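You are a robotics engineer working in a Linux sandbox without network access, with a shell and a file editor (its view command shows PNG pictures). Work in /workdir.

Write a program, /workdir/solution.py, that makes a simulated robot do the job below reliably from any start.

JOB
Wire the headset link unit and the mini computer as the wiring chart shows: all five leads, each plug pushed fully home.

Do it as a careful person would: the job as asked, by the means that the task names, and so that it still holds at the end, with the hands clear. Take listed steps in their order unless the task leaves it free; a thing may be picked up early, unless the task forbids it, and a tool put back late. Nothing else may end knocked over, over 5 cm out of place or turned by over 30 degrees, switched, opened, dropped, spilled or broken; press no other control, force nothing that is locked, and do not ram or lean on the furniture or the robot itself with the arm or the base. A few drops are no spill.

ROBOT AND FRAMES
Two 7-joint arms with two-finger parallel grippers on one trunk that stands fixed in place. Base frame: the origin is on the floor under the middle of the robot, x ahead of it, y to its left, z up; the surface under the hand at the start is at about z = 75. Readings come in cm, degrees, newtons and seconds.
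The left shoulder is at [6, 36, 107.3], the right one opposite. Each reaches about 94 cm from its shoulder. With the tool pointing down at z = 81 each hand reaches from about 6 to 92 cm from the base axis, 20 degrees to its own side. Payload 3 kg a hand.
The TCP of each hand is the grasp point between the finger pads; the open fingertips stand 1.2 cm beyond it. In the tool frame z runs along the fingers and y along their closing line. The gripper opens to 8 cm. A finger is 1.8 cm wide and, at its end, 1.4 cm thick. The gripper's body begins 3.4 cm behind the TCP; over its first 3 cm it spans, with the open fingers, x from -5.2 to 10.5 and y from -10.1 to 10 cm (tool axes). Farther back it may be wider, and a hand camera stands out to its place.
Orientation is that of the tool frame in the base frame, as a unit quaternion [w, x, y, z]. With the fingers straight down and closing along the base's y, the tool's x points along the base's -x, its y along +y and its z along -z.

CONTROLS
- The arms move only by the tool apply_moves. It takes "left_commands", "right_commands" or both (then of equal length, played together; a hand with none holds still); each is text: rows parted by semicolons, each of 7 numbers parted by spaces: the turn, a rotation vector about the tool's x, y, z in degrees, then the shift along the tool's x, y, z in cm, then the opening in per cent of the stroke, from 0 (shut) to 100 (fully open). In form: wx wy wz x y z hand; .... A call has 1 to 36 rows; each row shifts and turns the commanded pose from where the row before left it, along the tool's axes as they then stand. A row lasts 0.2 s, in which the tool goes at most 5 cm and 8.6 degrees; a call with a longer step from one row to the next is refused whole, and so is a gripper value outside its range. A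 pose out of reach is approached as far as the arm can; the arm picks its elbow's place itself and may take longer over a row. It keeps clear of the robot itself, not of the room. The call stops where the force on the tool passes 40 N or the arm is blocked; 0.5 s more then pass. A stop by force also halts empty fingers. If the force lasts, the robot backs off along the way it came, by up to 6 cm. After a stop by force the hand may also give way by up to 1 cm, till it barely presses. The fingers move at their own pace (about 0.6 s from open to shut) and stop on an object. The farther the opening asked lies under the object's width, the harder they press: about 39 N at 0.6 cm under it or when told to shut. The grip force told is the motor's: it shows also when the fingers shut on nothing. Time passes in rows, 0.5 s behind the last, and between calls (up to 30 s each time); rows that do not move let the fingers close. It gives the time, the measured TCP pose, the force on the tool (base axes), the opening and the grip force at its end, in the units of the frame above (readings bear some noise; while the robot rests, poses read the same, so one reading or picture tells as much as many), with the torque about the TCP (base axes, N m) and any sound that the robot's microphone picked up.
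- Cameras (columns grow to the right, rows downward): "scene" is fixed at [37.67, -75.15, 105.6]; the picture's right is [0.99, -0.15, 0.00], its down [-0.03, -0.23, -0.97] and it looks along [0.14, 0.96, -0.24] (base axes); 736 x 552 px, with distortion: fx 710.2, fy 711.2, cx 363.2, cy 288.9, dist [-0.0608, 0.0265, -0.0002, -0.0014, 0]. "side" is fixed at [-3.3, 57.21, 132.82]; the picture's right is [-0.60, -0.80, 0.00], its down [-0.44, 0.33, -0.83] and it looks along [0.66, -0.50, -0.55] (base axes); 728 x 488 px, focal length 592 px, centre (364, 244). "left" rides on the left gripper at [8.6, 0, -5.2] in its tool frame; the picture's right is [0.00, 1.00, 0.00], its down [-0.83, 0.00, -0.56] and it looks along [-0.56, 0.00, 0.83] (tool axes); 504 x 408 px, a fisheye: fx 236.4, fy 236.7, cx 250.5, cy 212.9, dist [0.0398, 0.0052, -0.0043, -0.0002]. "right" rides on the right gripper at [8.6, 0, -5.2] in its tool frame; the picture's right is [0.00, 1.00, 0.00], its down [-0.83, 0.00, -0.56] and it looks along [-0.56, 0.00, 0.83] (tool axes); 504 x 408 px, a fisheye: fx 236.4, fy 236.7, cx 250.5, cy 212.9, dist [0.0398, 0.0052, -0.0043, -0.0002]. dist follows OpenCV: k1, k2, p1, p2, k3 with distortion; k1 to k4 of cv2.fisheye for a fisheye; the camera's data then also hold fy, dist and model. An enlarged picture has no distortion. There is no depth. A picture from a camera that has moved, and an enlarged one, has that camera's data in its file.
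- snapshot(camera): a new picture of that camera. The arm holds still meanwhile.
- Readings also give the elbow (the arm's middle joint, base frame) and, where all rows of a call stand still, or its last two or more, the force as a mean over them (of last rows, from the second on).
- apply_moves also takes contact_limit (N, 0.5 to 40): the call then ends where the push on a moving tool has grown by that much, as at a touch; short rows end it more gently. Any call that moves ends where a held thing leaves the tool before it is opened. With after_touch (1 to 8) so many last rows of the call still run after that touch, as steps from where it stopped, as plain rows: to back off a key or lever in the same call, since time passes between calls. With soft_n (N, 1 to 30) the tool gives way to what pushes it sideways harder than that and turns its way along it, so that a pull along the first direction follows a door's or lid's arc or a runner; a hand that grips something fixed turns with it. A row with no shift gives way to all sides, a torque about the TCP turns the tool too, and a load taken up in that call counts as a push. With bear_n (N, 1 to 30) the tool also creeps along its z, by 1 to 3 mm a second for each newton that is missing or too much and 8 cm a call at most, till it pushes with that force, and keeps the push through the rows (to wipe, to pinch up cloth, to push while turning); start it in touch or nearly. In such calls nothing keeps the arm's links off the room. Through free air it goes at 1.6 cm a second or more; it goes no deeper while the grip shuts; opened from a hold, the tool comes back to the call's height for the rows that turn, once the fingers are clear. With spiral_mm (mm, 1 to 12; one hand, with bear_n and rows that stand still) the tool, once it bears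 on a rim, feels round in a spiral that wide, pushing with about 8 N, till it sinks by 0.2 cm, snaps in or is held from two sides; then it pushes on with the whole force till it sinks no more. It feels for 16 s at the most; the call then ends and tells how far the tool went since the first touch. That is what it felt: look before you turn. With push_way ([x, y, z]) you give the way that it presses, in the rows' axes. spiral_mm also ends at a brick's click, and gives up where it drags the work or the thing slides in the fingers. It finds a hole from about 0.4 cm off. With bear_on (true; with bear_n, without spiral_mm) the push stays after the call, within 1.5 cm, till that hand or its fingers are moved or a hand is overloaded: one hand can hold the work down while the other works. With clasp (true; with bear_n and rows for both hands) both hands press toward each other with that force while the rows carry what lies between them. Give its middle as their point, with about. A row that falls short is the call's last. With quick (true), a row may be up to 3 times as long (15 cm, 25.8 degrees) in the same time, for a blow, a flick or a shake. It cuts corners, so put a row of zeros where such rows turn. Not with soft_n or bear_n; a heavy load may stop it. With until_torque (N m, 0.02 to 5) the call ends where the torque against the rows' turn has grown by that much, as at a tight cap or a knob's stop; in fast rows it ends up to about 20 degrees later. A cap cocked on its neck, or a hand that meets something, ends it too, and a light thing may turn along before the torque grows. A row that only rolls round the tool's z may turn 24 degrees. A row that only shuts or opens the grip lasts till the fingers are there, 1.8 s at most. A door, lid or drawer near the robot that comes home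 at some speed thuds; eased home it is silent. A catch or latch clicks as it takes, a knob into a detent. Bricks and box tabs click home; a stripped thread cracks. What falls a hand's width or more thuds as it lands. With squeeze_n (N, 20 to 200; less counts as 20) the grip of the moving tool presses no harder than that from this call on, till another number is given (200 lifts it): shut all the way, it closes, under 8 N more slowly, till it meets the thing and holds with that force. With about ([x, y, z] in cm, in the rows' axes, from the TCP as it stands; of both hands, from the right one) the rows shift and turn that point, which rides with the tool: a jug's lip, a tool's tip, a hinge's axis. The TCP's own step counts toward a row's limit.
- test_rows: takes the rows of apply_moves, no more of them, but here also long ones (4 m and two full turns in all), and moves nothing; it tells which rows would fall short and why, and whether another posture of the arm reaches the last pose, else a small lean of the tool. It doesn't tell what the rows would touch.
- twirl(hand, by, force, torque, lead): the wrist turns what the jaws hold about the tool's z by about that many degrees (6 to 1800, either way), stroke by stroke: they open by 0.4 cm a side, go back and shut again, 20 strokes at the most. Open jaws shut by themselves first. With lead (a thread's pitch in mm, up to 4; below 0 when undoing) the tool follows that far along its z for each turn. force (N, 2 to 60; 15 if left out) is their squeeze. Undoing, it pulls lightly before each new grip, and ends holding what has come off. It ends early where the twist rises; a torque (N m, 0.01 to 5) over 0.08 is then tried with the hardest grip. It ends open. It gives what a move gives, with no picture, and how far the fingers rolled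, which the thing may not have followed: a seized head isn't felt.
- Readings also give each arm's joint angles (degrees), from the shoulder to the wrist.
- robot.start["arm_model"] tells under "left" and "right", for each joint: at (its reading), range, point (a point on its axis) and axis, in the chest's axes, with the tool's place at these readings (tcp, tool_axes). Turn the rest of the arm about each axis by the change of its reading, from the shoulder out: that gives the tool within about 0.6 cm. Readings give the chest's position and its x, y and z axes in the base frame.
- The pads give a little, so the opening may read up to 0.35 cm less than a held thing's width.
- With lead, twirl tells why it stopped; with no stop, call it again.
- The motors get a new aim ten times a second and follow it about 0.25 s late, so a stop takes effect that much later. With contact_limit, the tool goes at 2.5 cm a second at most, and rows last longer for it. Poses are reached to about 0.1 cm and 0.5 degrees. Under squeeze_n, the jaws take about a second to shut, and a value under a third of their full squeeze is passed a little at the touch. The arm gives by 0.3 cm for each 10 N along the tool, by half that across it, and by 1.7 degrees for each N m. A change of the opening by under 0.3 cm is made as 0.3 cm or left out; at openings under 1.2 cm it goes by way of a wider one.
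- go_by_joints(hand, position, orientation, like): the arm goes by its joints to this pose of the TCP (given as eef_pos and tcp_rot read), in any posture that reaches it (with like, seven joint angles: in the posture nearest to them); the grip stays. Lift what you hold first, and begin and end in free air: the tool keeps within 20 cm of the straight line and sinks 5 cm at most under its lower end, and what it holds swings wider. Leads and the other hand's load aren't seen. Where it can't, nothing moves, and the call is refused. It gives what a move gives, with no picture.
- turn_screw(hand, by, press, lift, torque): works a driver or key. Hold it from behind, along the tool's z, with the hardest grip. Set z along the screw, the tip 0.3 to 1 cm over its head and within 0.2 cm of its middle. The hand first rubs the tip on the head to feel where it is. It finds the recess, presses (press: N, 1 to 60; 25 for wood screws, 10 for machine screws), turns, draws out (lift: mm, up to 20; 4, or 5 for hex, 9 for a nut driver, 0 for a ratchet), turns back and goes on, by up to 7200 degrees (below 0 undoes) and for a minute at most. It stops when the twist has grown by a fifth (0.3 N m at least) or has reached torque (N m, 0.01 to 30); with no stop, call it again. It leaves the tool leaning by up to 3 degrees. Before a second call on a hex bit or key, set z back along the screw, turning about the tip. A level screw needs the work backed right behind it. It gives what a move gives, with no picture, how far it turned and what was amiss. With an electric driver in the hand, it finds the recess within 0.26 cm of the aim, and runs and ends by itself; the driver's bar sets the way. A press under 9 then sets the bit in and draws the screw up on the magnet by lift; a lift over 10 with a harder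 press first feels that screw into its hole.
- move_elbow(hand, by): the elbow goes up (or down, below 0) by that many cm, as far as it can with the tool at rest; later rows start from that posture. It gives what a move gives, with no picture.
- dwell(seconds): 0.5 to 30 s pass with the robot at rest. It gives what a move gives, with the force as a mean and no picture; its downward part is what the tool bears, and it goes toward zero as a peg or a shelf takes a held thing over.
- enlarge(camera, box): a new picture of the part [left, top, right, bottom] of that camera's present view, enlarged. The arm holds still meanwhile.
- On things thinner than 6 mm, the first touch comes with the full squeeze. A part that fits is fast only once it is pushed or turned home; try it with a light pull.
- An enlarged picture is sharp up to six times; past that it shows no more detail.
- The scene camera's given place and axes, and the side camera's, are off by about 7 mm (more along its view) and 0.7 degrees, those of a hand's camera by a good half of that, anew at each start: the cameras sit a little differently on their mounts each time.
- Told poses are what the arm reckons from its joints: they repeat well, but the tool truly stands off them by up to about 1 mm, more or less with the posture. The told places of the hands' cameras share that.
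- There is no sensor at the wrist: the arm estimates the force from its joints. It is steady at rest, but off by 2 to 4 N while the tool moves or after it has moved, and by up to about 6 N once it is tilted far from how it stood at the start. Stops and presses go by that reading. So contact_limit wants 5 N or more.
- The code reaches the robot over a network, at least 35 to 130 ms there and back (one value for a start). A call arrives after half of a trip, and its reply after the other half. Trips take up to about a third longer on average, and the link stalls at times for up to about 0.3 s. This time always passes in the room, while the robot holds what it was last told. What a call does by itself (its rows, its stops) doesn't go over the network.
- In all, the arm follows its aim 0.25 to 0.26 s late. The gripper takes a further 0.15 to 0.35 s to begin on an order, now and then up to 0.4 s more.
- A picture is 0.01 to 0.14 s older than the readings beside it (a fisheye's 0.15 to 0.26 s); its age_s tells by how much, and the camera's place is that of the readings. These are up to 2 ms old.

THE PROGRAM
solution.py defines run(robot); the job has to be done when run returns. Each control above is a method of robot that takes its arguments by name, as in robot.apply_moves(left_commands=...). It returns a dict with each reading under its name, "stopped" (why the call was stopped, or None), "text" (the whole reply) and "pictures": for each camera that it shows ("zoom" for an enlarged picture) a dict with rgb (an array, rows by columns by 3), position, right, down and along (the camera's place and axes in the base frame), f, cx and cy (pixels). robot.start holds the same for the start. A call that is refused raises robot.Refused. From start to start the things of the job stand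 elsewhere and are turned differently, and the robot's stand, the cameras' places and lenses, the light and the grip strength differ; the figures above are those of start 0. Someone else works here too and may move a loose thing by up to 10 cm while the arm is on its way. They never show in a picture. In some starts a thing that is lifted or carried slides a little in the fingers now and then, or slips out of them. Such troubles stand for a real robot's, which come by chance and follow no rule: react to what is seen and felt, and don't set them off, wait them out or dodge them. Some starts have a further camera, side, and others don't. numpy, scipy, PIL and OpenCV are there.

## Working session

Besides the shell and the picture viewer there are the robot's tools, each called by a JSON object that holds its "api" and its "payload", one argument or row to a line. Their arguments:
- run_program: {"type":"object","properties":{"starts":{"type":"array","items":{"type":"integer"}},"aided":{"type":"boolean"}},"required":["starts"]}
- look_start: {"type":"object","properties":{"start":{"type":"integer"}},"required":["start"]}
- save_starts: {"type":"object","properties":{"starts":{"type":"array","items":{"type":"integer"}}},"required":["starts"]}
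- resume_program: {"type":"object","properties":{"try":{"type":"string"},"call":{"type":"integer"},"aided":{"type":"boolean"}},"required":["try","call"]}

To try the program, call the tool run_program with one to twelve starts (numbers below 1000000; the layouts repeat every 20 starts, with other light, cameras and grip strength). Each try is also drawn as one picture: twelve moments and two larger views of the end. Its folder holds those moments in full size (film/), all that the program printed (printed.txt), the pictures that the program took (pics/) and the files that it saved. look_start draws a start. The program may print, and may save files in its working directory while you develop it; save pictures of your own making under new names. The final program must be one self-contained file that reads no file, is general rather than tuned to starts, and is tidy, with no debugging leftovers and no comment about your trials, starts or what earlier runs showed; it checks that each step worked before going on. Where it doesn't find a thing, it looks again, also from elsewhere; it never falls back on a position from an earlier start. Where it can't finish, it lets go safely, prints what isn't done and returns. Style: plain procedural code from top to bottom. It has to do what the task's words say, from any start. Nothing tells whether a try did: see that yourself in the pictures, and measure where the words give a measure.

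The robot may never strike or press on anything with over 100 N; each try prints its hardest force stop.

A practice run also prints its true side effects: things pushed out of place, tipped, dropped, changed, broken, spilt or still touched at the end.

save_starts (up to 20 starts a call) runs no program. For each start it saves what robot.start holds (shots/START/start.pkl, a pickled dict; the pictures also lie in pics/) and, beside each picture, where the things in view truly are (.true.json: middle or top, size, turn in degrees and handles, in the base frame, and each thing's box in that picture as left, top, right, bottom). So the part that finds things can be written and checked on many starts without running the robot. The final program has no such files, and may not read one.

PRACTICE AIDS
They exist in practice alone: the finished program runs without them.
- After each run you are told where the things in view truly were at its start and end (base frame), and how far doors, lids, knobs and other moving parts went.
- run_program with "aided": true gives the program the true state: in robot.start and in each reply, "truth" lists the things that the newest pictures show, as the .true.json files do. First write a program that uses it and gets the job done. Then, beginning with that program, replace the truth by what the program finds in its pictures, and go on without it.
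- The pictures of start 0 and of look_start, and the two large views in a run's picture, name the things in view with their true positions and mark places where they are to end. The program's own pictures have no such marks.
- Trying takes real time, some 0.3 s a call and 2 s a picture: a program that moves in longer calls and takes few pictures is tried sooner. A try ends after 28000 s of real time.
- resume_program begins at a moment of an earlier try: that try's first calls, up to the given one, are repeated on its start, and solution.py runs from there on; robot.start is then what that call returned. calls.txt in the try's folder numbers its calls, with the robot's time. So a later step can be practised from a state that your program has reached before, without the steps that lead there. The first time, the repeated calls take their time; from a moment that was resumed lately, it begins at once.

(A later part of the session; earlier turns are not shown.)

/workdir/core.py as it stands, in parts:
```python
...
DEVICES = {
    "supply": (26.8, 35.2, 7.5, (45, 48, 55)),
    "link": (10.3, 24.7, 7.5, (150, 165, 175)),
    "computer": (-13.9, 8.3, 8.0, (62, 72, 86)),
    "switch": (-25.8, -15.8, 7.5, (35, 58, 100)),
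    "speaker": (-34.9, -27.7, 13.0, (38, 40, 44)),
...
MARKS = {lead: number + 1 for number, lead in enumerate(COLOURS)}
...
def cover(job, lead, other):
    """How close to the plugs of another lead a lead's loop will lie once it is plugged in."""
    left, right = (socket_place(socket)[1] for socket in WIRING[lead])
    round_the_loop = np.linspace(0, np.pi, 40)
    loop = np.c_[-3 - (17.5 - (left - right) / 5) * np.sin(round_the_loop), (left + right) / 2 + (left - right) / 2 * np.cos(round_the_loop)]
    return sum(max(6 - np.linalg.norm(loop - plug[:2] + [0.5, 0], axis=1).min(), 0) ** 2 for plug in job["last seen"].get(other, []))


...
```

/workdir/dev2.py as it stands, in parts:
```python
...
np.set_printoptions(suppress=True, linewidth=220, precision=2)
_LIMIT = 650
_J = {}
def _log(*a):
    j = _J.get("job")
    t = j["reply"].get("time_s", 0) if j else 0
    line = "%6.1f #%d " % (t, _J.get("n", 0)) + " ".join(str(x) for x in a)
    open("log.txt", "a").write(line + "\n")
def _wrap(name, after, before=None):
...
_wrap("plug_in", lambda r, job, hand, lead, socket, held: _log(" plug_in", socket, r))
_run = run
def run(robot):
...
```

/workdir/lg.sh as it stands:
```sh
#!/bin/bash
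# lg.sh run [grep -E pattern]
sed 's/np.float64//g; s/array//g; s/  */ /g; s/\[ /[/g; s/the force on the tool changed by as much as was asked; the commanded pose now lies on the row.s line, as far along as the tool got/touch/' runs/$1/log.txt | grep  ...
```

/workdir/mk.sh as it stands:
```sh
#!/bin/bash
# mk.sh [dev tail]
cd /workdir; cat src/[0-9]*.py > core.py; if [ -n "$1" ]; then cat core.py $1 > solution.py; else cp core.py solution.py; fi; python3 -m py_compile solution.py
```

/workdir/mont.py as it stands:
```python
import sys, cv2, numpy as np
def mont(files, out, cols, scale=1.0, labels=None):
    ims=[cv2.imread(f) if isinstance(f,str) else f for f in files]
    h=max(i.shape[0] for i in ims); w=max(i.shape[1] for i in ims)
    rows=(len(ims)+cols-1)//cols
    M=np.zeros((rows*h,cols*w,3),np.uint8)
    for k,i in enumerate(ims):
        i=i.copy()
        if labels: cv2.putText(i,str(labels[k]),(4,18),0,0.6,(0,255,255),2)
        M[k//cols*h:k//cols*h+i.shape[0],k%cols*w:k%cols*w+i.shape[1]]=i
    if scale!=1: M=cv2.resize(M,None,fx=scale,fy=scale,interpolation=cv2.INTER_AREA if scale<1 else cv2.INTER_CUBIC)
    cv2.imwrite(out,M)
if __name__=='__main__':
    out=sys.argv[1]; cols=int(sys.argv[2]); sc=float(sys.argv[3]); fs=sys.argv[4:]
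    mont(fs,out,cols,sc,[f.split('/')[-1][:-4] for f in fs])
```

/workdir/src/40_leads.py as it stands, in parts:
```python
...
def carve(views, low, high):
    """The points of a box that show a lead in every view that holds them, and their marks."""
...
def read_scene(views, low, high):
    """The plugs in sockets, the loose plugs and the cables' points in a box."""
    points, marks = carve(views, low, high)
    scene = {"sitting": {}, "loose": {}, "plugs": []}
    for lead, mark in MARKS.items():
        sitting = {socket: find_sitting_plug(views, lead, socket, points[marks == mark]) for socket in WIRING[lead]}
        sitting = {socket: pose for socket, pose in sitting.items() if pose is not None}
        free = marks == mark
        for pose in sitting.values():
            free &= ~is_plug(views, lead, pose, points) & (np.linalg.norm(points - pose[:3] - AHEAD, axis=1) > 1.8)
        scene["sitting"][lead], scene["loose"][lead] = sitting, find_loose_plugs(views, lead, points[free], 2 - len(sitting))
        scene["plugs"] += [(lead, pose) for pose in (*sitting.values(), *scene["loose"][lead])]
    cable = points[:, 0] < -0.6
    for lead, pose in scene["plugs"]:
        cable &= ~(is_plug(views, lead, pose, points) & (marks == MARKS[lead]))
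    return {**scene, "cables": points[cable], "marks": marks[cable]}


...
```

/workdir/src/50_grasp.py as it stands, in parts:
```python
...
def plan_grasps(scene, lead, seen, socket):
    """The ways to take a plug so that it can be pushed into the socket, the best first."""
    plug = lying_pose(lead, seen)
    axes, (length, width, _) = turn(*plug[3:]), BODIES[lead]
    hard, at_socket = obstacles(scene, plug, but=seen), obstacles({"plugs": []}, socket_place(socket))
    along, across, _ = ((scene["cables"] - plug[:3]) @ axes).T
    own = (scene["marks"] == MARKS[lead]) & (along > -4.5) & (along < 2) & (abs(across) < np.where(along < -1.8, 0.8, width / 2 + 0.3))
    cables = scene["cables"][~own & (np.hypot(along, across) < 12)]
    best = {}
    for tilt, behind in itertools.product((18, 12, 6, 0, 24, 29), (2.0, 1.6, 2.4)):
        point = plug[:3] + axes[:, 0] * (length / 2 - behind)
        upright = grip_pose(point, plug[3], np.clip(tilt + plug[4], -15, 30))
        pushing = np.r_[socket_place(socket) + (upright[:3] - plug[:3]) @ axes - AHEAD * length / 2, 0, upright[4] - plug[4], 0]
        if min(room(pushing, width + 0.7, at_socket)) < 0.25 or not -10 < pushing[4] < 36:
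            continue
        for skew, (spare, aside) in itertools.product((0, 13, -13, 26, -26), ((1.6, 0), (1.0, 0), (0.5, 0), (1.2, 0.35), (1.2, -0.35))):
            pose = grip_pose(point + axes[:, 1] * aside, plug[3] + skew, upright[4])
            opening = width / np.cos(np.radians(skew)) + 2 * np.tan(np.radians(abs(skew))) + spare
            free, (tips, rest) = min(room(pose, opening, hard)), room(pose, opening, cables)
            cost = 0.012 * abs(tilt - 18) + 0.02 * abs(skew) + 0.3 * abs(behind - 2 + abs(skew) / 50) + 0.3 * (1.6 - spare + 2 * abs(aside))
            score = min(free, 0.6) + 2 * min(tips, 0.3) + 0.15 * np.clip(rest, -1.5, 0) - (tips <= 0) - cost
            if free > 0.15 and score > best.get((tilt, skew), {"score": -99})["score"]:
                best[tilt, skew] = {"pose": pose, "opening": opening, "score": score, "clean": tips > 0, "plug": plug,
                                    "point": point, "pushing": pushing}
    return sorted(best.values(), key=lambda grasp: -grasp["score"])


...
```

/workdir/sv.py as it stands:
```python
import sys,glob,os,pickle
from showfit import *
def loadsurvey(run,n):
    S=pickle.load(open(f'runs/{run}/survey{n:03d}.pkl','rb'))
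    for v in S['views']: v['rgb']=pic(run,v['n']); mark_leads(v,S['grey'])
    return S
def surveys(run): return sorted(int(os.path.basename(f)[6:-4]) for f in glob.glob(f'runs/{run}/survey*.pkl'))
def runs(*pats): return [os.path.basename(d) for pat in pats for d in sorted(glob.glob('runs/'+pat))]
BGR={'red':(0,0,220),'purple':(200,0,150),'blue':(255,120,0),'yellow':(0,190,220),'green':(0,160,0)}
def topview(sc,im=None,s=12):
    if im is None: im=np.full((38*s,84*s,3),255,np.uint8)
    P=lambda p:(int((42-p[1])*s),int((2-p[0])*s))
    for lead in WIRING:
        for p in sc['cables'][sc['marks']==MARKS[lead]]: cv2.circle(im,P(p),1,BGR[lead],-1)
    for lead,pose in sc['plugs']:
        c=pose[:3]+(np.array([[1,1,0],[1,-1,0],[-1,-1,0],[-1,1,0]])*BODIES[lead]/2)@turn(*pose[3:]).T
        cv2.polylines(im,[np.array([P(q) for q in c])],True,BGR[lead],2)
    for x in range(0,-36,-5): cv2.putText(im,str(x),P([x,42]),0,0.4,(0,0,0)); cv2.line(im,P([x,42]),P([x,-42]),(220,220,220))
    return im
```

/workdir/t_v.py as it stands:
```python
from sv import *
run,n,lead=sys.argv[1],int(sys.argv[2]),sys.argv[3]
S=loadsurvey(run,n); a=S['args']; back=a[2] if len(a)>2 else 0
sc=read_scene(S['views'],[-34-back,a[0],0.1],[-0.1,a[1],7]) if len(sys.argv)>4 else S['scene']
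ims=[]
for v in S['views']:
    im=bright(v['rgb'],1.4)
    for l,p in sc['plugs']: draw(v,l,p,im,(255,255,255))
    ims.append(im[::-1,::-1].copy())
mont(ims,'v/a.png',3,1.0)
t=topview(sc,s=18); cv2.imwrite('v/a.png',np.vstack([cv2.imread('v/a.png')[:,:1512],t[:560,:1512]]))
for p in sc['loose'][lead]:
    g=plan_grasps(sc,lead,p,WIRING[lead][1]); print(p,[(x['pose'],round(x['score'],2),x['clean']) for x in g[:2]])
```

View /workdir/v/a.png

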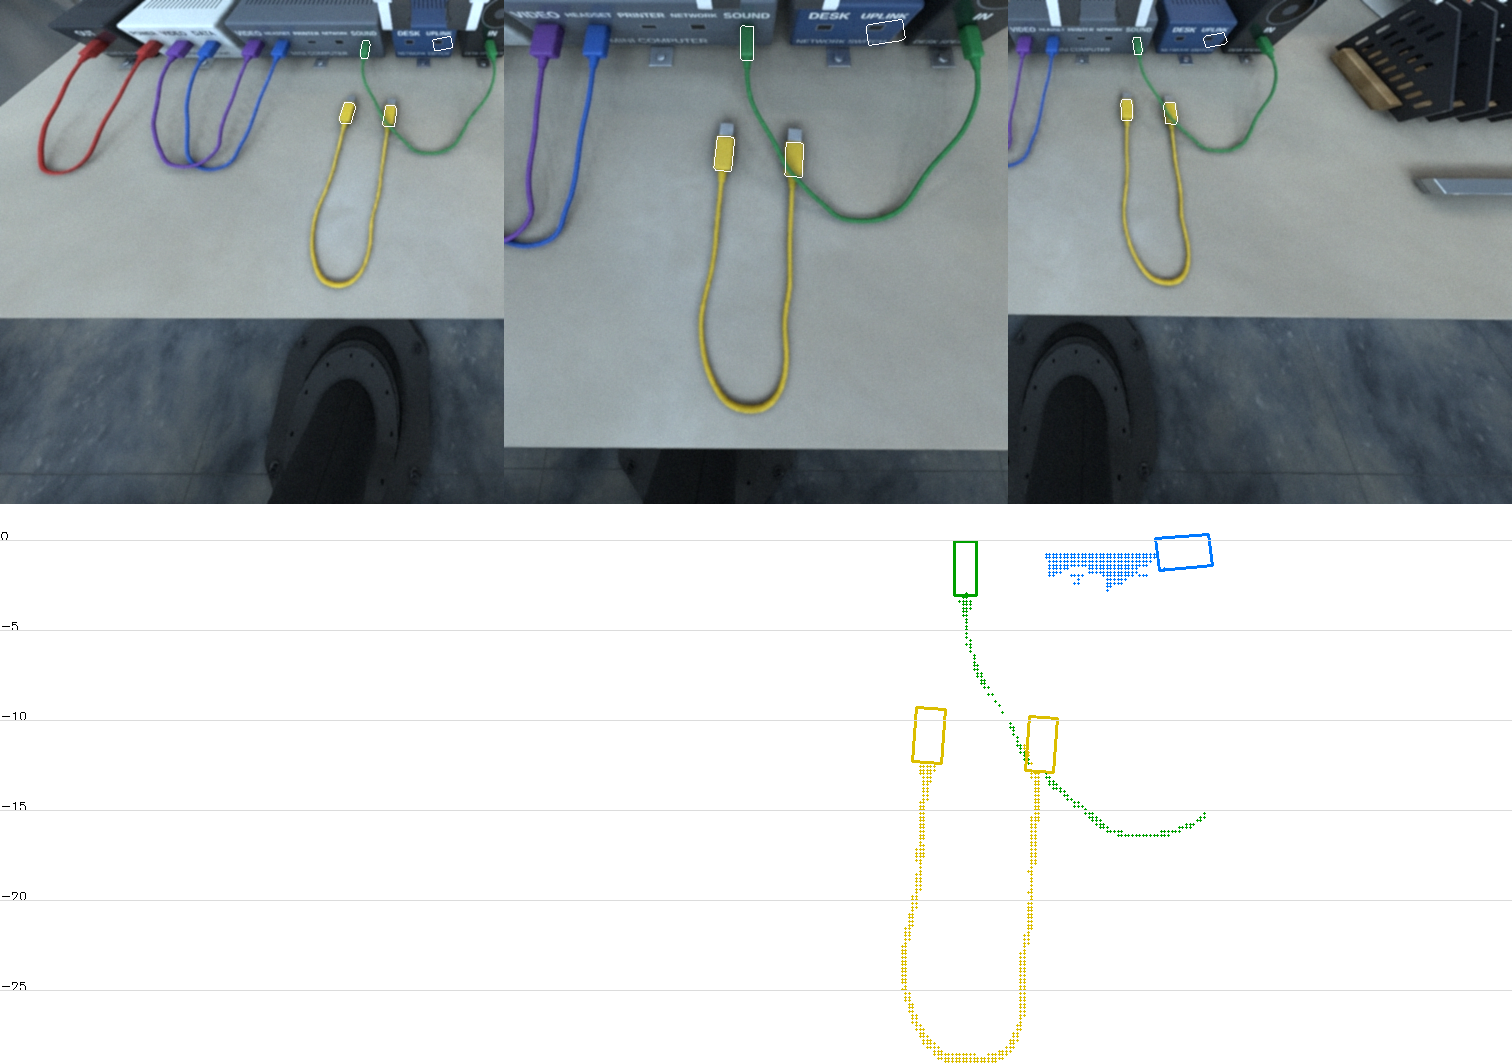

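```bash
cd /workdir && python3 - <<'E'
def sub(p,a,b):
    s=open(p).read(); assert a in s,(p,a); open(p,'w').write(s.replace(a,b))
p='src/50_grasp.py'
sub(p,'''    along, across, _ = ((scene["cables"] - plug[:3]) @ axes).T
    own = ''','''    along, across, above = ((scene["cables"] - plug[:3]) @ axes).T
    covered = ((scene["marks"] != MARKS[lead]) & (abs(along - 0.4) < 2.1) & (abs(across) < width / 2 + 0.2) & (above > 0)).sum() > 2
    own = ''')
sub(p,'"clean": tips > 0,','"clean": tips > 0 and not covered,')
p='src/40_leads.py'
sub(p,'''    points, marks = carve(views, low, high)
    scene =''','''    points, marks = carve(views, low, high)
    blue_switch = (marks == MARKS["blue"]) & (points[:, 0] > -4) & (points[:, 1] < DEVICES["switch"][1] + 2)
    points, marks = points[~blue_switch], marks[~blue_switch]
    scene =''')
sub('dev2.py','_run = run','''_wrap("best_order", lambda r, job, leads: len(leads) > 1 and _log("order", r, "%.0f" % sum(cover(job, a, b) for a, b in itertools.combinations(r, 2))))
_run = run''')
sub('dev2.py','_LIMIT = 650','_LIMIT = 900')
E
./mk.sh dev2.py; python3 t_v.py 013_start8 325 yellow new | sed 's/np.float64//g; s/array//g'
```

```text
[-10.84  -9.62   0.82  -3.88  -3.77   1.08] [(([-11.63,  -9.57,   1.57,  -3.88,  18.  ,   0.  ]), (1.19), True), (([-11.75,  -9.56,   1.61,  -3.88,  24.  ,   0.  ]), (1.13), True)]
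[-11.35 -15.87   0.83  -3.97   0.64  -9.81] [(([-12.33, -16.03,   1.64,  22.03,  29.  ,   0.  ]), (0.03), False), (([-12.39, -16.27,   1.64,   9.03,  29.  ,   0.  ]), (-0.15), False)]
```

{"api": "run_program", "payload": {
  "starts": [1,2,3,4,5,7,13,15]
}}

```text
start 1: the program ran to its end; ended at 641 s after 455 calls; force stops 0; side effects: none; picture: runs/014_start1/film.png
truly, at the start (base frame, cm): red lead middle [49.7, 19.6, 75.3]; red plug middle [59.1, 25.8, 75.6], turned -73.0 degrees; red plug middle [60.9, 19.9, 75.6], turned -73.0 degrees; purple lead middle [44.5, 9.9, 75.3]; purple plug middle [54.7, 14.6, 75.6], turned -81.0 degrees; purple plug middle [55.6, 8.5, 75.6], turned -81.0 degrees; blue lead middle [50.9, -7.9, 75.3]; blue plug middle [58.7, 0.2, 75.5], turned -60.0 degrees; blue plug middle [61.8, -5.1, 75.5], turned -60.0 degrees; yellow lead middle [53.0, -19.5, 75.3]; yellow plug middle [60.4, -11.6, 75.7], turned -60.0 degrees; yellow plug middle [63.5, -16.9, 75.7], turned -60.0 degrees; green lead middle [35.4, -19.3, 75.1]; green plug middle [46.3, -16.0, 75.6], turned -89.0 degrees; green plug middle [46.5, -22.2, 75.6], turned -89.0 degrees; wiring chart middle [86.6, -2.1, 92.8], turned -95.0 degrees
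truly, at the end (base frame, cm): red lead middle [54.4, 22.0, 77.2]; red plug middle [65.0, 26.5, 79.2], turned -90.0 degrees; red plug middle [65.0, 17.6, 79.2], turned -89.0 degrees; purple lead middle [54.5, 7.2, 77.2]; purple plug middle [64.9, 13.0, 79.2], turned -89.0 degrees; purple plug middle [64.9, 1.5, 79.2], turned -91.0 degrees; blue lead middle [54.6, 2.5, 77.4]; blue plug middle [64.9, 8.4, 79.2], turned -90.0 degrees; blue plug middle [64.9, -2.9, 79.2], turned -90.0 degrees; yellow lead middle [55.0, -17.3, 77.0]; yellow plug middle [65.1, -11.7, 79.2], turned -90.0 degrees; yellow plug middle [65.1, -23.0, 79.2], turned -90.0 degrees; green lead middle [55.4, -25.9, 77.3]; green plug middle [65.2, -16.1, 79.2], turned -90.0 degrees; green plug middle [65.2, -35.8, 79.2], turned -90.0 degrees; sorter panel middle [61.0, -52.7, 81.1], turned 0.0 degrees
All five leads are plugged home.

start 2: the program ran to its end; ended at 999 s after 689 calls; force stops 0; side effects: none; picture: runs/014_start2/film.png
truly, at the start (base frame, cm): red lead middle [39.0, 30.4, 75.3]; red plug middle [49.7, 33.9, 75.6], turned -88.0 degrees; red plug middle [49.9, 27.7, 75.6], turned -88.0 degrees; purple lead middle [45.7, 13.6, 75.3]; purple plug middle [53.4, 21.5, 75.6], turned -62.0 degrees; purple plug middle [56.8, 16.3, 75.6], turned -60.0 degrees; blue lead middle [38.0, 8.6, 75.4]; blue plug middle [48.1, 13.5, 75.6], turned -78.0 degrees; blue plug middle [49.1, 7.5, 75.5], turned -81.0 degrees; yellow lead middle [40.2, -9.8, 75.3]; yellow plug middle [49.4, -3.1, 75.7], turned -70.0 degrees; yellow plug middle [51.5, -8.9, 75.7], turned -70.0 degrees; green lead middle [33.6, -19.1, 75.2]; green plug middle [45.0, -17.6, 75.6], turned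 -98.0 degrees; green plug middle [44.1, -23.8, 75.6], turned -98.0 degrees; wiring chart middle [81.4, 7.3, 92.8], turned -87.0 degrees
truly, at the end (base frame, cm): red lead middle [49.4, 32.0, 77.1]; red plug middle [59.9, 36.5, 79.1], turned -90.0 degrees; red plug middle [60.0, 27.6, 79.2], turned -90.0 degrees; purple lead middle [49.5, 17.3, 77.2]; purple plug middle [59.9, 23.0, 79.2], turned -90.0 degrees; purple plug middle [59.9, 11.5, 79.2], turned -90.0 degrees; blue lead middle [53.1, 13.7, 78.7]; blue plug middle [59.9, 18.4, 79.2], turned -90.0 degrees; blue plug middle [59.9, 7.1, 79.2], turned -90.0 degrees; yellow lead middle [49.6, -7.3, 77.1]; yellow plug middle [60.1, -1.7, 79.2], turned -90.0 degrees; yellow plug middle [60.2, -13.0, 79.2], turned -90.0 degrees; green lead middle [50.4, -15.9, 77.5]; green plug middle [60.2, -6.1, 79.2], turned -90.0 degrees; green plug middle [60.2, -25.8, 79.2], turned -90.0 degrees; sorter panel middle [56.0, -42.6, 81.1], turned 0.0 degrees
All five leads are plugged home.

start 3: the program ran to its end; ended at 548 s after 378 calls; force stops 0; side effects: none; picture: runs/014_start3/film.png
truly, at the start (base frame, cm): red lead middle [42.6, 27.5, 75.3]; red plug middle [53.8, 29.0, 75.6], turned -98.0 degrees; red plug middle [52.9, 22.8, 75.6], turned -98.0 degrees; purple lead middle [38.2, 11.9, 75.3]; purple plug middle [49.3, 13.9, 75.6], turned -96.0 degrees; purple plug middle [48.7, 7.7, 75.6], turned -96.0 degrees; blue lead middle [44.6, -10.9, 75.9]; blue plug middle [55.7, -10.1, 75.5], turned -103.0 degrees; blue plug middle [54.3, -16.2, 75.5], turned -103.0 degrees; yellow lead middle [34.1, -7.0, 75.3]; yellow plug middle [45.4, -8.6, 75.7], turned -114.0 degrees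; yellow plug middle [42.9, -14.2, 75.7], turned -114.0 degrees; green lead middle [32.2, -22.7, 75.2]; green plug middle [43.7, -22.0, 75.6], turned -102.0 degrees; green plug middle [42.4, -28.0, 75.6], turned -102.0 degrees; sorter panel middle [56.0, -52.6, 81.1], turned 0.0 degrees
truly, at the end (base frame, cm): red lead middle [49.4, 22.0, 77.2]; red plug middle [60.0, 26.5, 79.2], turned -90.0 degrees; red plug middle [60.0, 17.6, 79.2], turned -90.0 degrees; purple lead middle [49.6, 7.3, 77.2]; purple plug middle [59.9, 13.0, 79.2], turned -90.0 degrees; purple plug middle [59.9, 1.5, 79.2], turned -90.0 degrees; blue lead middle [49.6, 2.7, 77.6]; blue plug middle [59.9, 8.4, 79.2], turned -90.0 degrees; blue plug middle [59.9, -2.9, 79.2], turned -90.0 degrees; yellow lead middle [49.5, -17.3, 77.2]; yellow plug middle [60.1, -11.7, 79.2], turned -90.0 degrees; yellow plug middle [60.2, -23.0, 79.2], turned -90.0 degrees; green lead middle [50.4, -25.9, 77.2]; green plug middle [60.2, -16.1, 79.2], turned -90.0 degrees; green plug middle [60.2, -35.8, 79.2], turned -90.0 degrees; sorter panel middle [56.0, -52.6, 81.1], turned 0.0 degrees
All five leads are plugged home.

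start 4: the program ran to its end; ended at 694 s after 470 calls; force stops 0; side effects: none; picture: runs/014_start4/film.png
truly, at the start (base frame, cm): red lead middle [28.8, 31.2, 75.2]; red plug middle [39.4, 35.1, 75.6], turned -86.0 degrees; red plug middle [39.8, 28.9, 75.6], turned -86.0 degrees; purple lead middle [34.1, 21.8, 75.4]; purple plug middle [45.7, 23.9, 75.6], turned -87.0 degrees; purple plug middle [44.1, 19.1, 75.6], turned -86.0 degrees; blue lead middle [37.0, 14.1, 75.3]; blue plug middle [48.0, 11.7, 75.5], turned -114.0 degrees; blue plug middle [45.0, 6.4, 75.5], turned -120.0 degrees; yellow lead middle [38.5, -13.8, 75.3]; yellow plug middle [47.5, -6.8, 75.7], turned -68.0 degrees; yellow plug middle [49.8, -12.6, 75.7], turned -68.0 degrees; green lead middle [27.0, -15.4, 75.2]; green plug middle [38.4, -13.6, 75.7], turned -94.0 degrees; green plug middle [37.5, -19.5, 75.6], turned -96.0 degrees; wiring chart middle [76.1, 4.9, 92.8], turned -82.0 degrees
truly, at the end (base frame, cm): red lead middle [44.4, 32.1, 77.2]; red plug middle [55.0, 36.5, 79.2], turned -90.0 degrees; red plug middle [55.0, 27.6, 79.2], turned -90.0 degrees; purple lead middle [44.5, 17.2, 77.3]; purple plug middle [54.9, 23.0, 79.2], turned -90.0 degrees; purple plug middle [54.9, 11.5, 79.2], turned -90.0 degrees; blue lead middle [44.6, 12.7, 77.2]; blue plug middle [54.9, 18.4, 79.2], turned -90.0 degrees; blue plug middle [54.9, 7.1, 79.2], turned -90.0 degrees; yellow lead middle [44.6, -7.3, 77.1]; yellow plug middle [55.1, -1.7, 79.2], turned -90.0 degrees; yellow plug middle [55.1, -13.0, 79.2], turned -90.0 degrees; green lead middle [45.6, -16.2, 77.4]; green plug middle [55.2, -6.1, 79.2], turned -90.0 degrees; green plug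 middle [55.2, -25.8, 79.2], turned -90.0 degrees; sorter panel middle [51.0, -42.6, 81.1], turned 0.0 degrees
All five leads are plugged home.

start 5: the program ran to its end; ended at 740 s after 499 calls; force stops 1, the hardest at 40 N; side effects: none; picture: runs/014_start5/film.png
truly, at the start (base frame, cm): red lead middle [28.6, 19.4, 75.2]; red plug middle [35.3, 28.4, 75.6], turned -53.0 degrees; red plug middle [39.1, 23.5, 75.6], turned -53.0 degrees; purple lead middle [38.9, 14.3, 75.4]; purple plug middle [49.0, 19.2, 75.6], turned -77.0 degrees; purple plug middle [50.0, 13.7, 75.6], turned -79.0 degrees; blue lead middle [39.7, 7.5, 75.4]; blue plug middle [50.9, 6.4, 75.5], turned -111.0 degrees; blue plug middle [48.5, 0.6, 75.5], turned -112.0 degrees; yellow lead middle [32.9, -3.2, 75.3]; yellow plug middle [44.2, -5.2, 75.7], turned -116.0 degrees; yellow plug middle [41.5, -10.8, 75.7], turned -116.0 degrees; green lead middle [33.5, -30.2, 75.3]; green plug middle [41.5, -21.9, 75.6], turned -60.0 degrees; green plug middle [44.6, -27.3, 75.6], turned -60.0 degrees; wiring chart middle [77.0, 10.9, 92.8], turned -98.0 degrees
truly, at the end (base frame, cm): red lead middle [44.4, 27.1, 77.2]; red plug middle [55.0, 31.5, 79.2], turned -90.0 degrees; red plug middle [55.0, 22.6, 79.2], turned -90.0 degrees; purple lead middle [44.7, 10.6, 77.4]; purple plug middle [54.8, 17.8, 79.3], turned -85.0 degrees; purple plug middle [54.9, 6.5, 79.2], turned -90.0 degrees; blue lead middle [44.6, 7.8, 77.2]; blue plug middle [54.9, 13.4, 79.2], turned -90.0 degrees; blue plug middle [54.9, 2.1, 79.2], turned -90.0 degrees; yellow lead middle [44.5, -12.3, 77.1]; yellow plug middle [55.1, -6.7, 79.2], turned -90.0 degrees; yellow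 plug middle [55.1, -18.0, 79.2], turned -91.0 degrees; green lead middle [45.4, -20.9, 77.5]; green plug middle [55.2, -11.1, 79.2], turned -90.0 degrees; green plug middle [55.2, -30.8, 79.2], turned -90.0 degrees; sorter panel middle [51.0, -47.7, 81.1], turned 0.0 degrees
All five leads are plugged home.

start 7: the program ran to its end; ended at 975 s after 621 calls; force stops 1, the hardest at 40 N; side effects: none; picture: runs/014_start7/film.png
truly, at the start (base frame, cm): red lead middle [43.3, 21.6, 75.3]; red plug middle [52.7, 27.8, 75.6], turned -72.0 degrees; red plug middle [54.6, 21.9, 75.6], turned -72.0 degrees; purple lead middle [39.6, 2.5, 75.2]; purple plug middle [50.7, 4.1, 75.6], turned -98.0 degrees; purple plug middle [49.9, -2.1, 75.6], turned -98.0 degrees; blue lead middle [48.5, -1.6, 75.3]; blue plug middle [58.1, 4.8, 75.5], turned -80.0 degrees; blue plug middle [59.2, -1.3, 75.5], turned -80.0 degrees; yellow lead middle [50.3, -18.3, 75.3]; yellow plug middle [58.7, -10.6, 75.7], turned -64.0 degrees; yellow plug middle [61.5, -16.1, 75.7], turned -65.0 degrees; green lead middle [46.3, -26.6, 75.4]; green plug middle [57.5, -25.8, 75.6], turned -97.0 degrees; green plug middle [57.0, -28.0, 75.6], turned -86.0 degrees; sorter panel middle [61.0, -52.6, 81.1], turned 0.0 degrees
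truly, at the end (base frame, cm): red lead middle [54.4, 22.1, 77.2]; red plug middle [65.0, 26.5, 79.2], turned -90.0 degrees; red plug middle [65.0, 17.6, 79.2], turned -90.0 degrees; purple lead middle [54.7, 7.3, 77.0]; purple plug middle [64.9, 13.0, 79.2], turned -90.0 degrees; purple plug middle [64.9, 1.5, 79.1], turned -90.0 degrees; blue lead middle [55.9, 2.5, 77.2]; blue plug middle [64.9, -2.9, 79.2], turned -91.0 degrees; blue plug middle [64.9, 8.4, 79.2], turned -90.0 degrees; yellow lead middle [54.5, -17.3, 77.1]; yellow plug middle [65.1, -11.7, 79.2], turned -90.0 degrees; yellow plug middle [65.1, -23.0, 79.2], turned -90.0 degrees; green lead middle [55.4, -25.9, 77.4]; green plug middle [65.2, -16.1, 79.2], turned -90.0 degrees; green plug middle [65.2, -35.8, 79.2], turned -90.0 degrees; sorter panel middle [61.0, -52.6, 81.1], turned 0.0 degrees
All five leads are plugged home.

start 13: the program ran to its end; ended at 562 s after 405 calls; force stops 0; side effects: none; picture: runs/014_start13/film.png
truly, at the start (base frame, cm): red lead middle [41.5, 39.7, 75.2]; red plug middle [52.4, 36.9, 75.6], turned -120.0 degrees; red plug middle [49.2, 31.5, 75.6], turned -120.0 degrees; purple lead middle [44.8, 15.6, 75.2]; purple plug middle [55.3, 19.7, 75.6], turned -85.0 degrees; purple plug middle [55.7, 13.6, 75.6], turned -88.0 degrees; blue lead middle [52.0, 15.0, 75.5]; blue plug middle [64.0, 15.1, 75.5], turned -103.0 degrees; blue plug middle [60.8, 9.2, 75.5], turned -102.0 degrees; yellow lead middle [51.4, 4.3, 75.3]; yellow plug middle [62.7, 2.8, 75.7], turned -113.0 degrees; yellow plug middle [60.2, -2.9, 75.7], turned -113.0 degrees; green lead middle [42.8, -15.5, 75.2]; green plug middle [53.1, -10.4, 75.6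], turned -79.0 degrees; green plug middle [54.3, -16.5, 75.6], turned -79.0 degrees; sorter panel middle [66.0, -37.6, 81.1], turned 0.0 degrees
truly, at the end (base frame, cm): red lead middle [59.4, 37.1, 77.2]; red plug middle [70.0, 41.5, 79.2], turned -90.0 degrees; red plug middle [70.0, 32.6, 79.2], turned -90.0 degrees; purple lead middle [59.6, 22.2, 77.0]; purple plug middle [69.9, 28.0, 79.2], turned -90.0 degrees; purple plug middle [69.9, 16.5, 79.1], turned -90.0 degrees; blue lead middle [59.7, 19.1, 77.3]; blue plug middle [69.9, 23.4, 79.2], turned -90.0 degrees; blue plug middle [69.9, 12.1, 79.2], turned -90.0 degrees; yellow lead middle [59.5, -2.3, 77.1]; yellow plug middle [70.1, 3.3, 79.2], turned -90.0 degrees; yellow plug middle [70.1, -8.0, 79.2], turned -90.0 degrees; green lead middle [60.4, -10.9, 77.5]; green plug middle [70.2, -1.1, 79.2], turned -90.0 degrees; green plug middle [70.2, -20.8, 79.2], turned -90.0 degrees; sorter panel middle [66.0, -37.6, 81.1], turned 0.0 degrees
All five leads are plugged home.

start 15: the program ran to its end; ended at 629 s after 419 calls; force stops 1, the hardest at 40 N; side effects: none; picture: runs/014_start15/film.png
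truly, at the start (base frame, cm): red lead middle [38.1, 19.6, 75.3]; red plug middle [45.2, 28.3, 75.6], turned -56.0 degrees; red plug middle [48.7, 23.3, 75.6], turned -55.0 degrees; purple lead middle [33.9, 13.8, 75.4]; purple plug middle [45.1, 15.4, 75.6], turned -99.0 degrees; purple plug middle [44.0, 9.3, 75.6], turned -94.0 degrees; blue lead middle [39.6, -6.9, 75.3]; blue plug middle [49.0, -0.8, 75.5], turned -73.0 degrees; blue plug middle [50.8, -6.7, 75.5], turned -74.0 degrees; yellow lead middle [30.3, -13.5, 75.6]; yellow plug middle [38.4, -5.8, 75.7], turned -63.0 degrees; yellow plug middle [41.6, -11.0, 75.7], turned -65.0 degrees; green lead middle [27.9, -18.8, 75.2]; green plug middle [39.3, -21.5, 75.6], turned -118.0 degrees; green plug middle [35.8, -26.8, 75.6], turned -119.0 degrees; sorter panel middle [51.0, -47.6, 81.1], turned 0.0 degrees
truly, at the end (base frame, cm): red lead middle [44.4, 27.1, 77.2]; red plug middle [54.9, 31.5, 79.2], turned -90.0 degrees; red plug middle [55.0, 22.6, 79.2], turned -90.0 degrees; purple lead middle [44.6, 12.3, 77.2]; purple plug middle [54.9, 18.0, 79.2], turned -90.0 degrees; purple plug middle [54.9, 6.5, 79.2], turned -90.0 degrees; blue lead middle [44.6, 6.1, 77.2]; blue plug middle [54.9, 13.3, 79.2], turned -86.0 degrees; blue plug middle [54.9, 2.0, 79.1], turned -86.0 degrees; yellow lead middle [44.6, -12.6, 77.2]; yellow plug middle [55.1, -6.7, 79.2], turned -90.0 degrees; yellow plug middle [55.1, -17.9, 79.2], turned -91.0 degrees; green lead middle [45.4, -20.9, 77.5]; green plug middle [55.2, -11.1, 79.2], turned -90.0 degrees; green plug middle [55.2, -30.8, 79.2], turned -90.0 degrees; sorter panel middle [51.0, -47.6, 81.1], turned 0.0 degrees
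All five leads are plugged home.
```

```bash
cd /workdir; cat > odd.sh <<'E'
#!/bin/bash
for r in "$@"; do echo == $r; ./lg.sh $r 'STOP|PINCH|False|UNREACH|None|HEARD|SPIRAL|END|Trace|Error' 135 | grep -v 'stopped in row [5-7] .*touch.*zzz' | sed 's/out of reach, approached as far as the arm can/OOR/; s/(1 is at the shoulder)//'; done
E
chmod +x odd.sh; ./lg.sh 014_start5 . 175 | grep -v 'near\|socket\|survey' | head -90
```

```text
 6.4 #3 posture left -39 -64 50 151 44 84 -17
 20.9 #15 calibrate left True [56.43 0.57 75.04] [-0.28 -0.2 0.47 -0.18 -0. -0.24]
 36.4 #25 posture right -38 -65 52 150 46 85 -15
 51.1 #37 calibrate right True [56.42 0.54 75.04] [-0.02 -0.36 0.07 -0.16 0.16 0.12]
 57.3 #43 order ('blue', 'purple', 'red', 'yellow', 'green') 29
 69.4 #51 state blue in [] [-7.8 0.2 0.6 -22.6 0.6 4.6] [-5.5 5.9 0.6 -21.5 0.1 0.7] todo ['link DATA', 'computer HEADSET']
 69.4 #52 plan link DATA (([-6.1, 6.2, 1.5, -21.5, 12. , 0. ]), (3.4), (1.12), True)
 80.3 #57 take True [0. -0.05 -0.03] 1.71 1.8 -80 -58 122 127 89 37 -43
 83.3 #59 held [0. 0.02 -0.01 -0.02 -0.14 -0.25]
 92.5 #69 push 0.61:1 0.14:4 0.15:8 0.08:14 0.30:10 0.18:13* 0.00:21 F [3. -4. -3.] -83 -58 116 129 82 40 -24
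 92.5 #69 plug_in link DATA True
 107.0 #78 state blue in [0.04] [-7.8 0.2 0.6 -24.5 -2.4 -1.9] todo ['computer HEADSET']
 107.0 #79 plan computer HEADSET (([-8.6, 0.5, 1.6, -24.5, 18. , 0. ]), (3.4), (1.2), True)
 119.0 #84 take True [-0.15 -0.1 -0.17] 1.71 1.8 -75 -57 126 126 95 30 -44
 122.2 #86 held [-0. 0.01 0.01 -0.02 0.64 -0.06]
 131.4 #96 push 0.59:2 0.16:4 0.17:10 0.08:15 0.38:9* 0.05:16 0.00:25 F [6. -5. -2.] -78 -62 119 120 79 35 -8
 131.4 #96 plug_in computer HEADSET True
 147.1 #105 state blue in [0.05 0.24] todo []
 147.1 #105 order ('purple', 'red', 'yellow', 'green') 0
 156.2 #111 state purple in [] [-7.4 18.8 0.7 14.2 -2. 7.1] [-6.1 13.2 0.7 20.5 -6.7 -8. ] todo ['computer VIDEO', 'link VIDEO']
 156.2 #112 plan computer VIDEO (([-6.8, 12.9, 1.6, 20.5, 18. , 0. ]), (3.7), (-2.4), False)
 156.2 #113 plan link VIDEO (([-8.2, 18.6, 1.6, 14.2, 18. , 0. ]), (3.7), (1.15), True)
 165.5 #117 STOP left stopped in row 7 (left hand): the force on the tool passed its limit at 40 N (the readings are from after the stop); the commanded pose is now the measur
 166.8 #118 take True [-0.1 -0.24 -0.15] 2.02 2.1 -91 -45 133 139 94 14 -26
 169.6 #120 held [-0.03 0.05 0.05 0.04 -0.07 -0.23]
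 178.0 #129 push 0.57:3 0.10:8 0.12:11 0.14:16 0.37:13* 0.01:22 F [3. -1. -2.] -98 -41 131 134 85 17 -38
 178.0 #129 plug_in link VIDEO True
 192.5 #138 state purple in [-0.01] [-4.9 12.6 0.6 19. -1.4 -5.3] todo ['computer VIDEO']
 192.5 #139 plan computer VIDEO (([-5.7, 12.3, 1.6, 19. , 18. , 0. ]), (3.7), (-2.34), False)
 192.5 #139 PINCH {'pose': ([-18.77, 11.68, 1.25, -20.86, 0. , 0. ]), 'opening': (2.0), 'score': (0.52), 'way': ([-0.93, 0.36, -0.05])}
 202.2 #143 take True [-0.09 -0. -0.09] 0.27 0.37 -87 -31 137 148 68 22 -33
 222.5 #153 state purple in [0.02] [-12.3 8. 0.7 -44.6 -9.3 -2.3] todo ['computer VIDEO']
 222.5 #154 plan computer VIDEO (([-12.7, 8.4, 1.5, -44.6, 8.7, 0. ]), (3.7), (1.13), True)
 233.6 #159 take True [-0.16 -0.07 -0.14] 2.03 2.1 -9 33 33 139 -73 14 45
 238.2 #161 held [-0.17 0.05 0.07 -0.03 3.4 0.32]
 247.4 #171 push 0.57:2 0.15:5 0.05:10 0.13:13 0.14:16 0.35:14* 0.01:20 F [2. -2. -2.] -1 34 29 125 -66 23 83
 247.4 #171 plug_in computer VIDEO True
 260.1 #176 posture left -38 -65 50 151 45 85 -16
 265.7 #182 state purple in [-0.03 0.09] todo []
 265.7 #182 order ('red', 'yellow', 'green') 0
 274.7 #188 state red in [] [-17.4 23. 0.6 37.4 4.3 1.2] [-21.2 27.9 0.7 37. 0.8 3.2] todo ['supply OUT', 'link POWER']
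 274.7 #189 UNREACHABLE [-22. 27. 2. 37. 18. 0.]
 274.7 #190 plan supply OUT (([-21.7, 27.5, 1.5, 37. , 12. , 0. ]), (2.9), (1.13), True)
 285.0 #195 take True [0.07 -0.03 -0.03] 1.21 1.3 -48 -79 117 164 112 61 4
 289.0 #197 held [0.1 0.06 0.01 -0.06 0.49 -0.4 ]
 298.3 #207 push 0.67:-0 0.24:2 0.14:4 0.12:8 0.24:10 0.23:10* 0.01:19 F [-1. -1. -2.] -88 -83 103 138 104 68 -48
 298.3 #207 plug_in supply OUT True
 313.0 #216 state red in [0.22] [-14.7 21.3 0.6 -62.4 -1.5 -4.8] todo ['link POWER']
 313.0 #217 plan link POWER (([-15.1, 22. , 1.6, -62.4, 18. , 0. ]), (2.9), (1.2), True)
 324.1 #222 take True [0.16 -0.06 -0.07] 1.22 1.3 -68 -72 110 155 118 71 -112
 328.9 #224 held [-0.03 0.02 0.03 0.02 -0.3 0.25]
 338.1 #234 push 0.68:2 0.09:4 0.17:8 0.09:13 0.34:11* 0.14:15 0.00:24 F [-7. -2. 2.] -78 -79 107 137 107 56 -40
 338.1 #234 plug_in link POWER True
 353.9 #243 state red in [0.21 -0.06] todo []
 353.9 #243 order ('yellow', 'green') 0
 365.1 #251 state yellow in [] [-15.3 -11.1 0.8 -25.6 2. -1.1] [-12.6 -5.5 0.8 -24.9 -3.8 5.9] todo ['switch DESK', 'computer NETWORK']
 365.1 #252 plan switch DESK (([-16. , -10.8, 1.6, -25.6, 18. , 0. ]), (3.2), (1.2), True)
 375.2 #257 take True [-0.04 0.05 -0.06] 1.53 1.6 -77 -41 135 145 67 11 25
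 378.8 #259 held [-0.05 -0.01 0.09 -0.02 0.47 0.03]
 388.8 #270 push 0.65:0 0.14:5 0.19:4 0.22:6 0.12:8 0.24:9* 0.15:13 0.01:21 F [-0. -1. -2.] -108 -35 140 135 72 11 -30
 388.8 #270 plug_in switch DESK True
 403.4 #279 state yellow in [-0.04] [-11.4 -5.8 0.8 45.8 -2.2 -2.5] todo ['computer NETWORK']
 403.4 #280 plan computer NETWORK (([-12. , -6.4, 1.6, 45.8, 18. , 0. ]), (3.2), (1.2), True)
 414.6 #285 take True [0.04 0.08 -0.2 ] 1.53 1.6 36 30 -6 143 -34 -12 20
 419.0 #287 held [-0.22 -0.01 0.03 0.04 -0.51 0.21]
 429.0 #298 push 0.61:4 0.15:7 0.23:7 0.08:11 0.13:16 0.26:14 0.14:16* 0.01:21 F [-3. -0. -0.] 32 28 -4 129 -47 10 74
 429.0 #298 plug_in computer NETWORK True
 442.2 #303 posture right -38 -66 51 151 45 85 -15
 447.8 #309 state yellow in [0.03 -0.04] todo []
 455.3 #315 state green in [] [-12.1 -28. 0.6 30. -7.4 -6.1] [-15.3 -22.6 0.6 32.1 -10.6 6.3] todo ['computer SOUND', 'speaker IN']
 455.3 #316 plan computer SOUND (([-15.8, -22.9, 1.5, 32.1, 7.4, 0. ]), (2.8), (1.2), True)
 465.8 #321 take True [0.09 -0.04 0.01] 1.12 1.2 -84 -40 124 151 96 30 -79
 469.6 #323 held [-0.23 -0.02 -0.11 -0. 2.58 0.28]
 475.8 #329 push 0.46:7 -0.00:14 -0.00:22 F [-3. -2. -1.] -86 -49 124 130 78 27 -21
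 487.4 #330 STOP right stopped in row 2 (right hand): it sank and bears again, or is held from two sides; the commanded pose is now the measured one [-2.69 -11.63 4.74 0.12 13
 487.4 #330 SPIRAL ["right joints allow a turn about the tool's z of: [10.0, -240.0]", 'the right tool went since the first touch: [0.62, -0.08, -0.36]', 'stops so far: 1, the
 489.8 #333 push 0.01:8 0.02:18 F [-1. -1. -1.] -87 -50 123 129 75 30 -19
 492.8 #336 held [-0.02 0. -0.02 0. -0.15 0.05]
 498.8 #342 push 0.47:7 0.01:14 0.00:25 F [-0. -1. -1.] -85 -50 123 130 78 27 -20
 510.3 #343 STOP right stopped in row 2 (right hand): it sank and bears again, or is held from two sides; the commanded pose is now the measured one [-2.77 -11.61 4.68 -0.2 13
 510.3 #343 SPIRAL ["right joints allow a turn about the tool's z of: [0.0, -240.0]", 'the right tool went since the first touch: [0.55, -0.02, -0.41]', 'stops so far: 1, the 
 512.7 #346 push -0.00:8 0.02:17 F [-1. -0. -1.] -86 -51 123 129 76 30 -19
 515.7 #349 held [-0.01 -0.01 0.01 0. -0.15 0.1 ]
 521.8 #355 push 0.50:7 0.00:15 0.01:22 F [-1. -1. -0.] -86 -49 124 130 78 26 -21
 533.4 #356 STOP right stopped in row 2 (right hand): it sank and bears again, or is held from two sides; the commanded pose is now the measured one [-2.84 -11.69 4.52 0.21 15
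 533.4 #356 SPIRAL ["right joints allow a turn about the tool's z of: [10.0, -250.0]", 'the right tool went since the first touch: [0.48, -0.15, -0.51]', 'stops so far: 1, the
 535.8 #359 push 0.00:10 0.00:16 F [-0. 0. 0.] -87 -50 124 129 78 28 -21
 538.8 #362 held [-0.01 -0.01 -0.03 0.02 -0.9 0.09]
 544.8 #368 push 0.45:6 -0.00:16 0.00:21 F [-1. -1. -1.] -85 -50 124 130 80 26 -22
 560.1 #369 STOP right stopped in row 2 (right hand): it sank and bears again, or is held from two sides; the commanded pose is now the measured one [-2.85 -11.52 4.48 -1.38 1
```

```bash
cd /workdir && ./lg.sh 014_start5 . 175 | sed -n '/^ *560.1/,$p' | grep -v 'SPIRAL' | head -50; ./lg.sh 014_start5 'STOP left|^ *46[0-9]' 330; python3 showfit.py 014_start5 318 323 336; cp v/a.png v/b.png; python3 t_v.py 014_start5 138 purple >/dev/null
```

```text
 560.1 #369 STOP right stopped in row 2 (right hand): it sank and bears again, or is held from two sides; the commanded pose is now the measured one [-2.85 -11.52 4.48 -1.38 1
 562.5 #372 push 0.00:7 0.04:16 F [-1. -0. -1.] -86 -51 124 129 77 28 -18
 565.5 #374 plug_in computer SOUND False
 587.1 #386 survey right [-36.95 -13.6 0. ] y1+0 g0+2
 587.1 #386 state green in [] [-11.6 -27.9 0.6 23.8 -5.5 -5.9] [-15.6 -22.7 0.7 31. -9.3 7.5] todo ['computer SOUND', 'speaker IN']
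 587.1 #387 plan computer SOUND (([-16.1, -23.1, 1.5, 31. , 8.7, 0. ]), (2.8), (1.2), True)
 593.0 #389 near [0.23 0.1 -0. -0.83 0.31 -0.61] support 0.92
 598.7 #392 take True [-0.15 -0.1 0.07] 1.12 1.2 -104 -27 142 151 98 15 -85
 602.5 #394 held [0.02 0.03 -0.15 -0.05 3.63 -0.15]
 602.5 #394 socket computer SOUND [-0.01 0.04] width 1.12
 609.4 #401 push 0.60:2 0.06:5 -0.00:14 0.01:24 F [-1. -1. -3.] -94 -40 133 132 67 18 -16
 614.5 #402 STOP right stopped in row 2 (right hand): it sank and bears again, or is held from two sides; the commanded pose is now the measured one [-2.98 -11.64 4.82 0.1 13.
 618.5 #407 push 0.01:8 0.05:15 0.03:21 0.01:26 F [-2. -1. -0.] -95 -42 132 130 66 22 -14
 621.7 #410 held [0.04 -0.08 -0.07 0.04 -0.89 -0.09]
 621.7 #410 socket computer SOUND [-0.06 0.02] width 1.11
 628.5 #417 push 0.62:-0 0.12:3 -0.00:13 -0.00:20 F [-2. -2. -0.] -93 -41 132 132 69 18 -16
 635.2 #418 STOP right stopped in row 2 (right hand): it sank and bears again, or is held from two sides; the commanded pose is now the measured one [-3.03 -11.63 4.76 -0.01 1
 639.3 #423 push 0.00:7 0.06:13 0.01:19 0.02:29 F [0. -2. 0.] -94 -42 131 130 67 22 -16
 642.5 #426 held [-0.01 0.04 0.15 -0.04 8.22 0.13]
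 642.5 #426 socket computer SOUND [-0.04 0.02] width 1.11
 644.3 #428 held [0.04 -0.05 -0. 0.05 0.33 -0.1 ]
 644.3 #428 socket computer SOUND [-0.06 0.02] width 1.11
 655.1 #440 push 0.71:0 0.22:-1 0.20:0 0.27:5 0.18:5 0.11:7 0.24:9 0.21:10* 0.00:19 F [-3. -1. -1.] -96 -43 129 127 60 32 -11
 655.1 #440 plug_in computer SOUND True
 670.0 #449 survey right [-36.87 -2.6 0. ] y2+0 g1+1
 670.0 #449 state green in [-0.06] [-10.6 -27.7 0.6 -49.7 -4. -2.2] todo ['speaker IN']
 670.0 #450 plan speaker IN (([-11.5, -26.5, 1.6, -49.7, 29. , 0. ]), (2.8), (0.89), True)
 675.0 #452 near [-0.02 -0.04 -0. 1.09 -0.36 0.03] support 0.96
 680.6 #455 take True [0. 0.04 -0.11] 1.11 1.2 -91 -45 136 150 64 2 39
 685.4 #457 held [0.11 -0. 0.01 -0. 0.28 -0.12]
 685.4 #457 socket speaker IN [-0.02 0.03] width 1.11
 697.0 #470 push 0.71:0 0.14:1 0.19:4 0.19:5 0.18:7 0.10:10 0.10:16 0.28:14* 0.14:17 -0.00:24 F [-1. -1. -2.] -141 -30 144 152 -26 -29 37
 697.0 #470 plug_in speaker IN True
 709.3 #475 posture right -38 -66 51 151 45 85 -15
 715.1 #481 survey right [-40.3 -2.53 0. ] y2+0 g2+0
 715.1 #481 state green in [-0.08 0.27] todo []
 725.0 #489 survey left [-2.4 35. ] r2+0 p2+0 b2+0
 725.0 #489 state red in [0.16 -0.13] todo []
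 725.0 #489 state purple in [-0.06 0.11] todo []
 725.0 #489 state blue in [-0. 0.12] todo []
 735.3 #497 survey right [-35.3 -3.2] y2+0 g2+0
 735.3 #497 state yellow in [0.01 -0.05] todo []
 735.3 #497 state green in [-0.06 0.25] todo []
 739.5 #499 END real 774
 165.5 #117 STOP left stopped in row 7 (left hand): the force on the tool passed its limit at 40 N (the readings are from after the stop); the commanded pose is now the measured one [-8.29 18.27 1.42 14.23 17.97 -0.05] goal [-8.19 18.51 1.57 14.16 18. 0. ] F [1.3 -0.7 0.5] -91 -45 133 139 94 14 -25
 460.2 #318 near [0.27 0.11 -0. -1.16 0.37 -0.53] support 0.92
 465.8 #321 take True [0.09 -0.04 0.01] 1.12 1.2 -84 -40 124 151 96 30 -79
 469.6 #323 held [-0.23 -0.02 -0.11 -0. 2.58 0.28]
 469.6 #323 socket computer SOUND [-0.03 0.01] width 1.12
```

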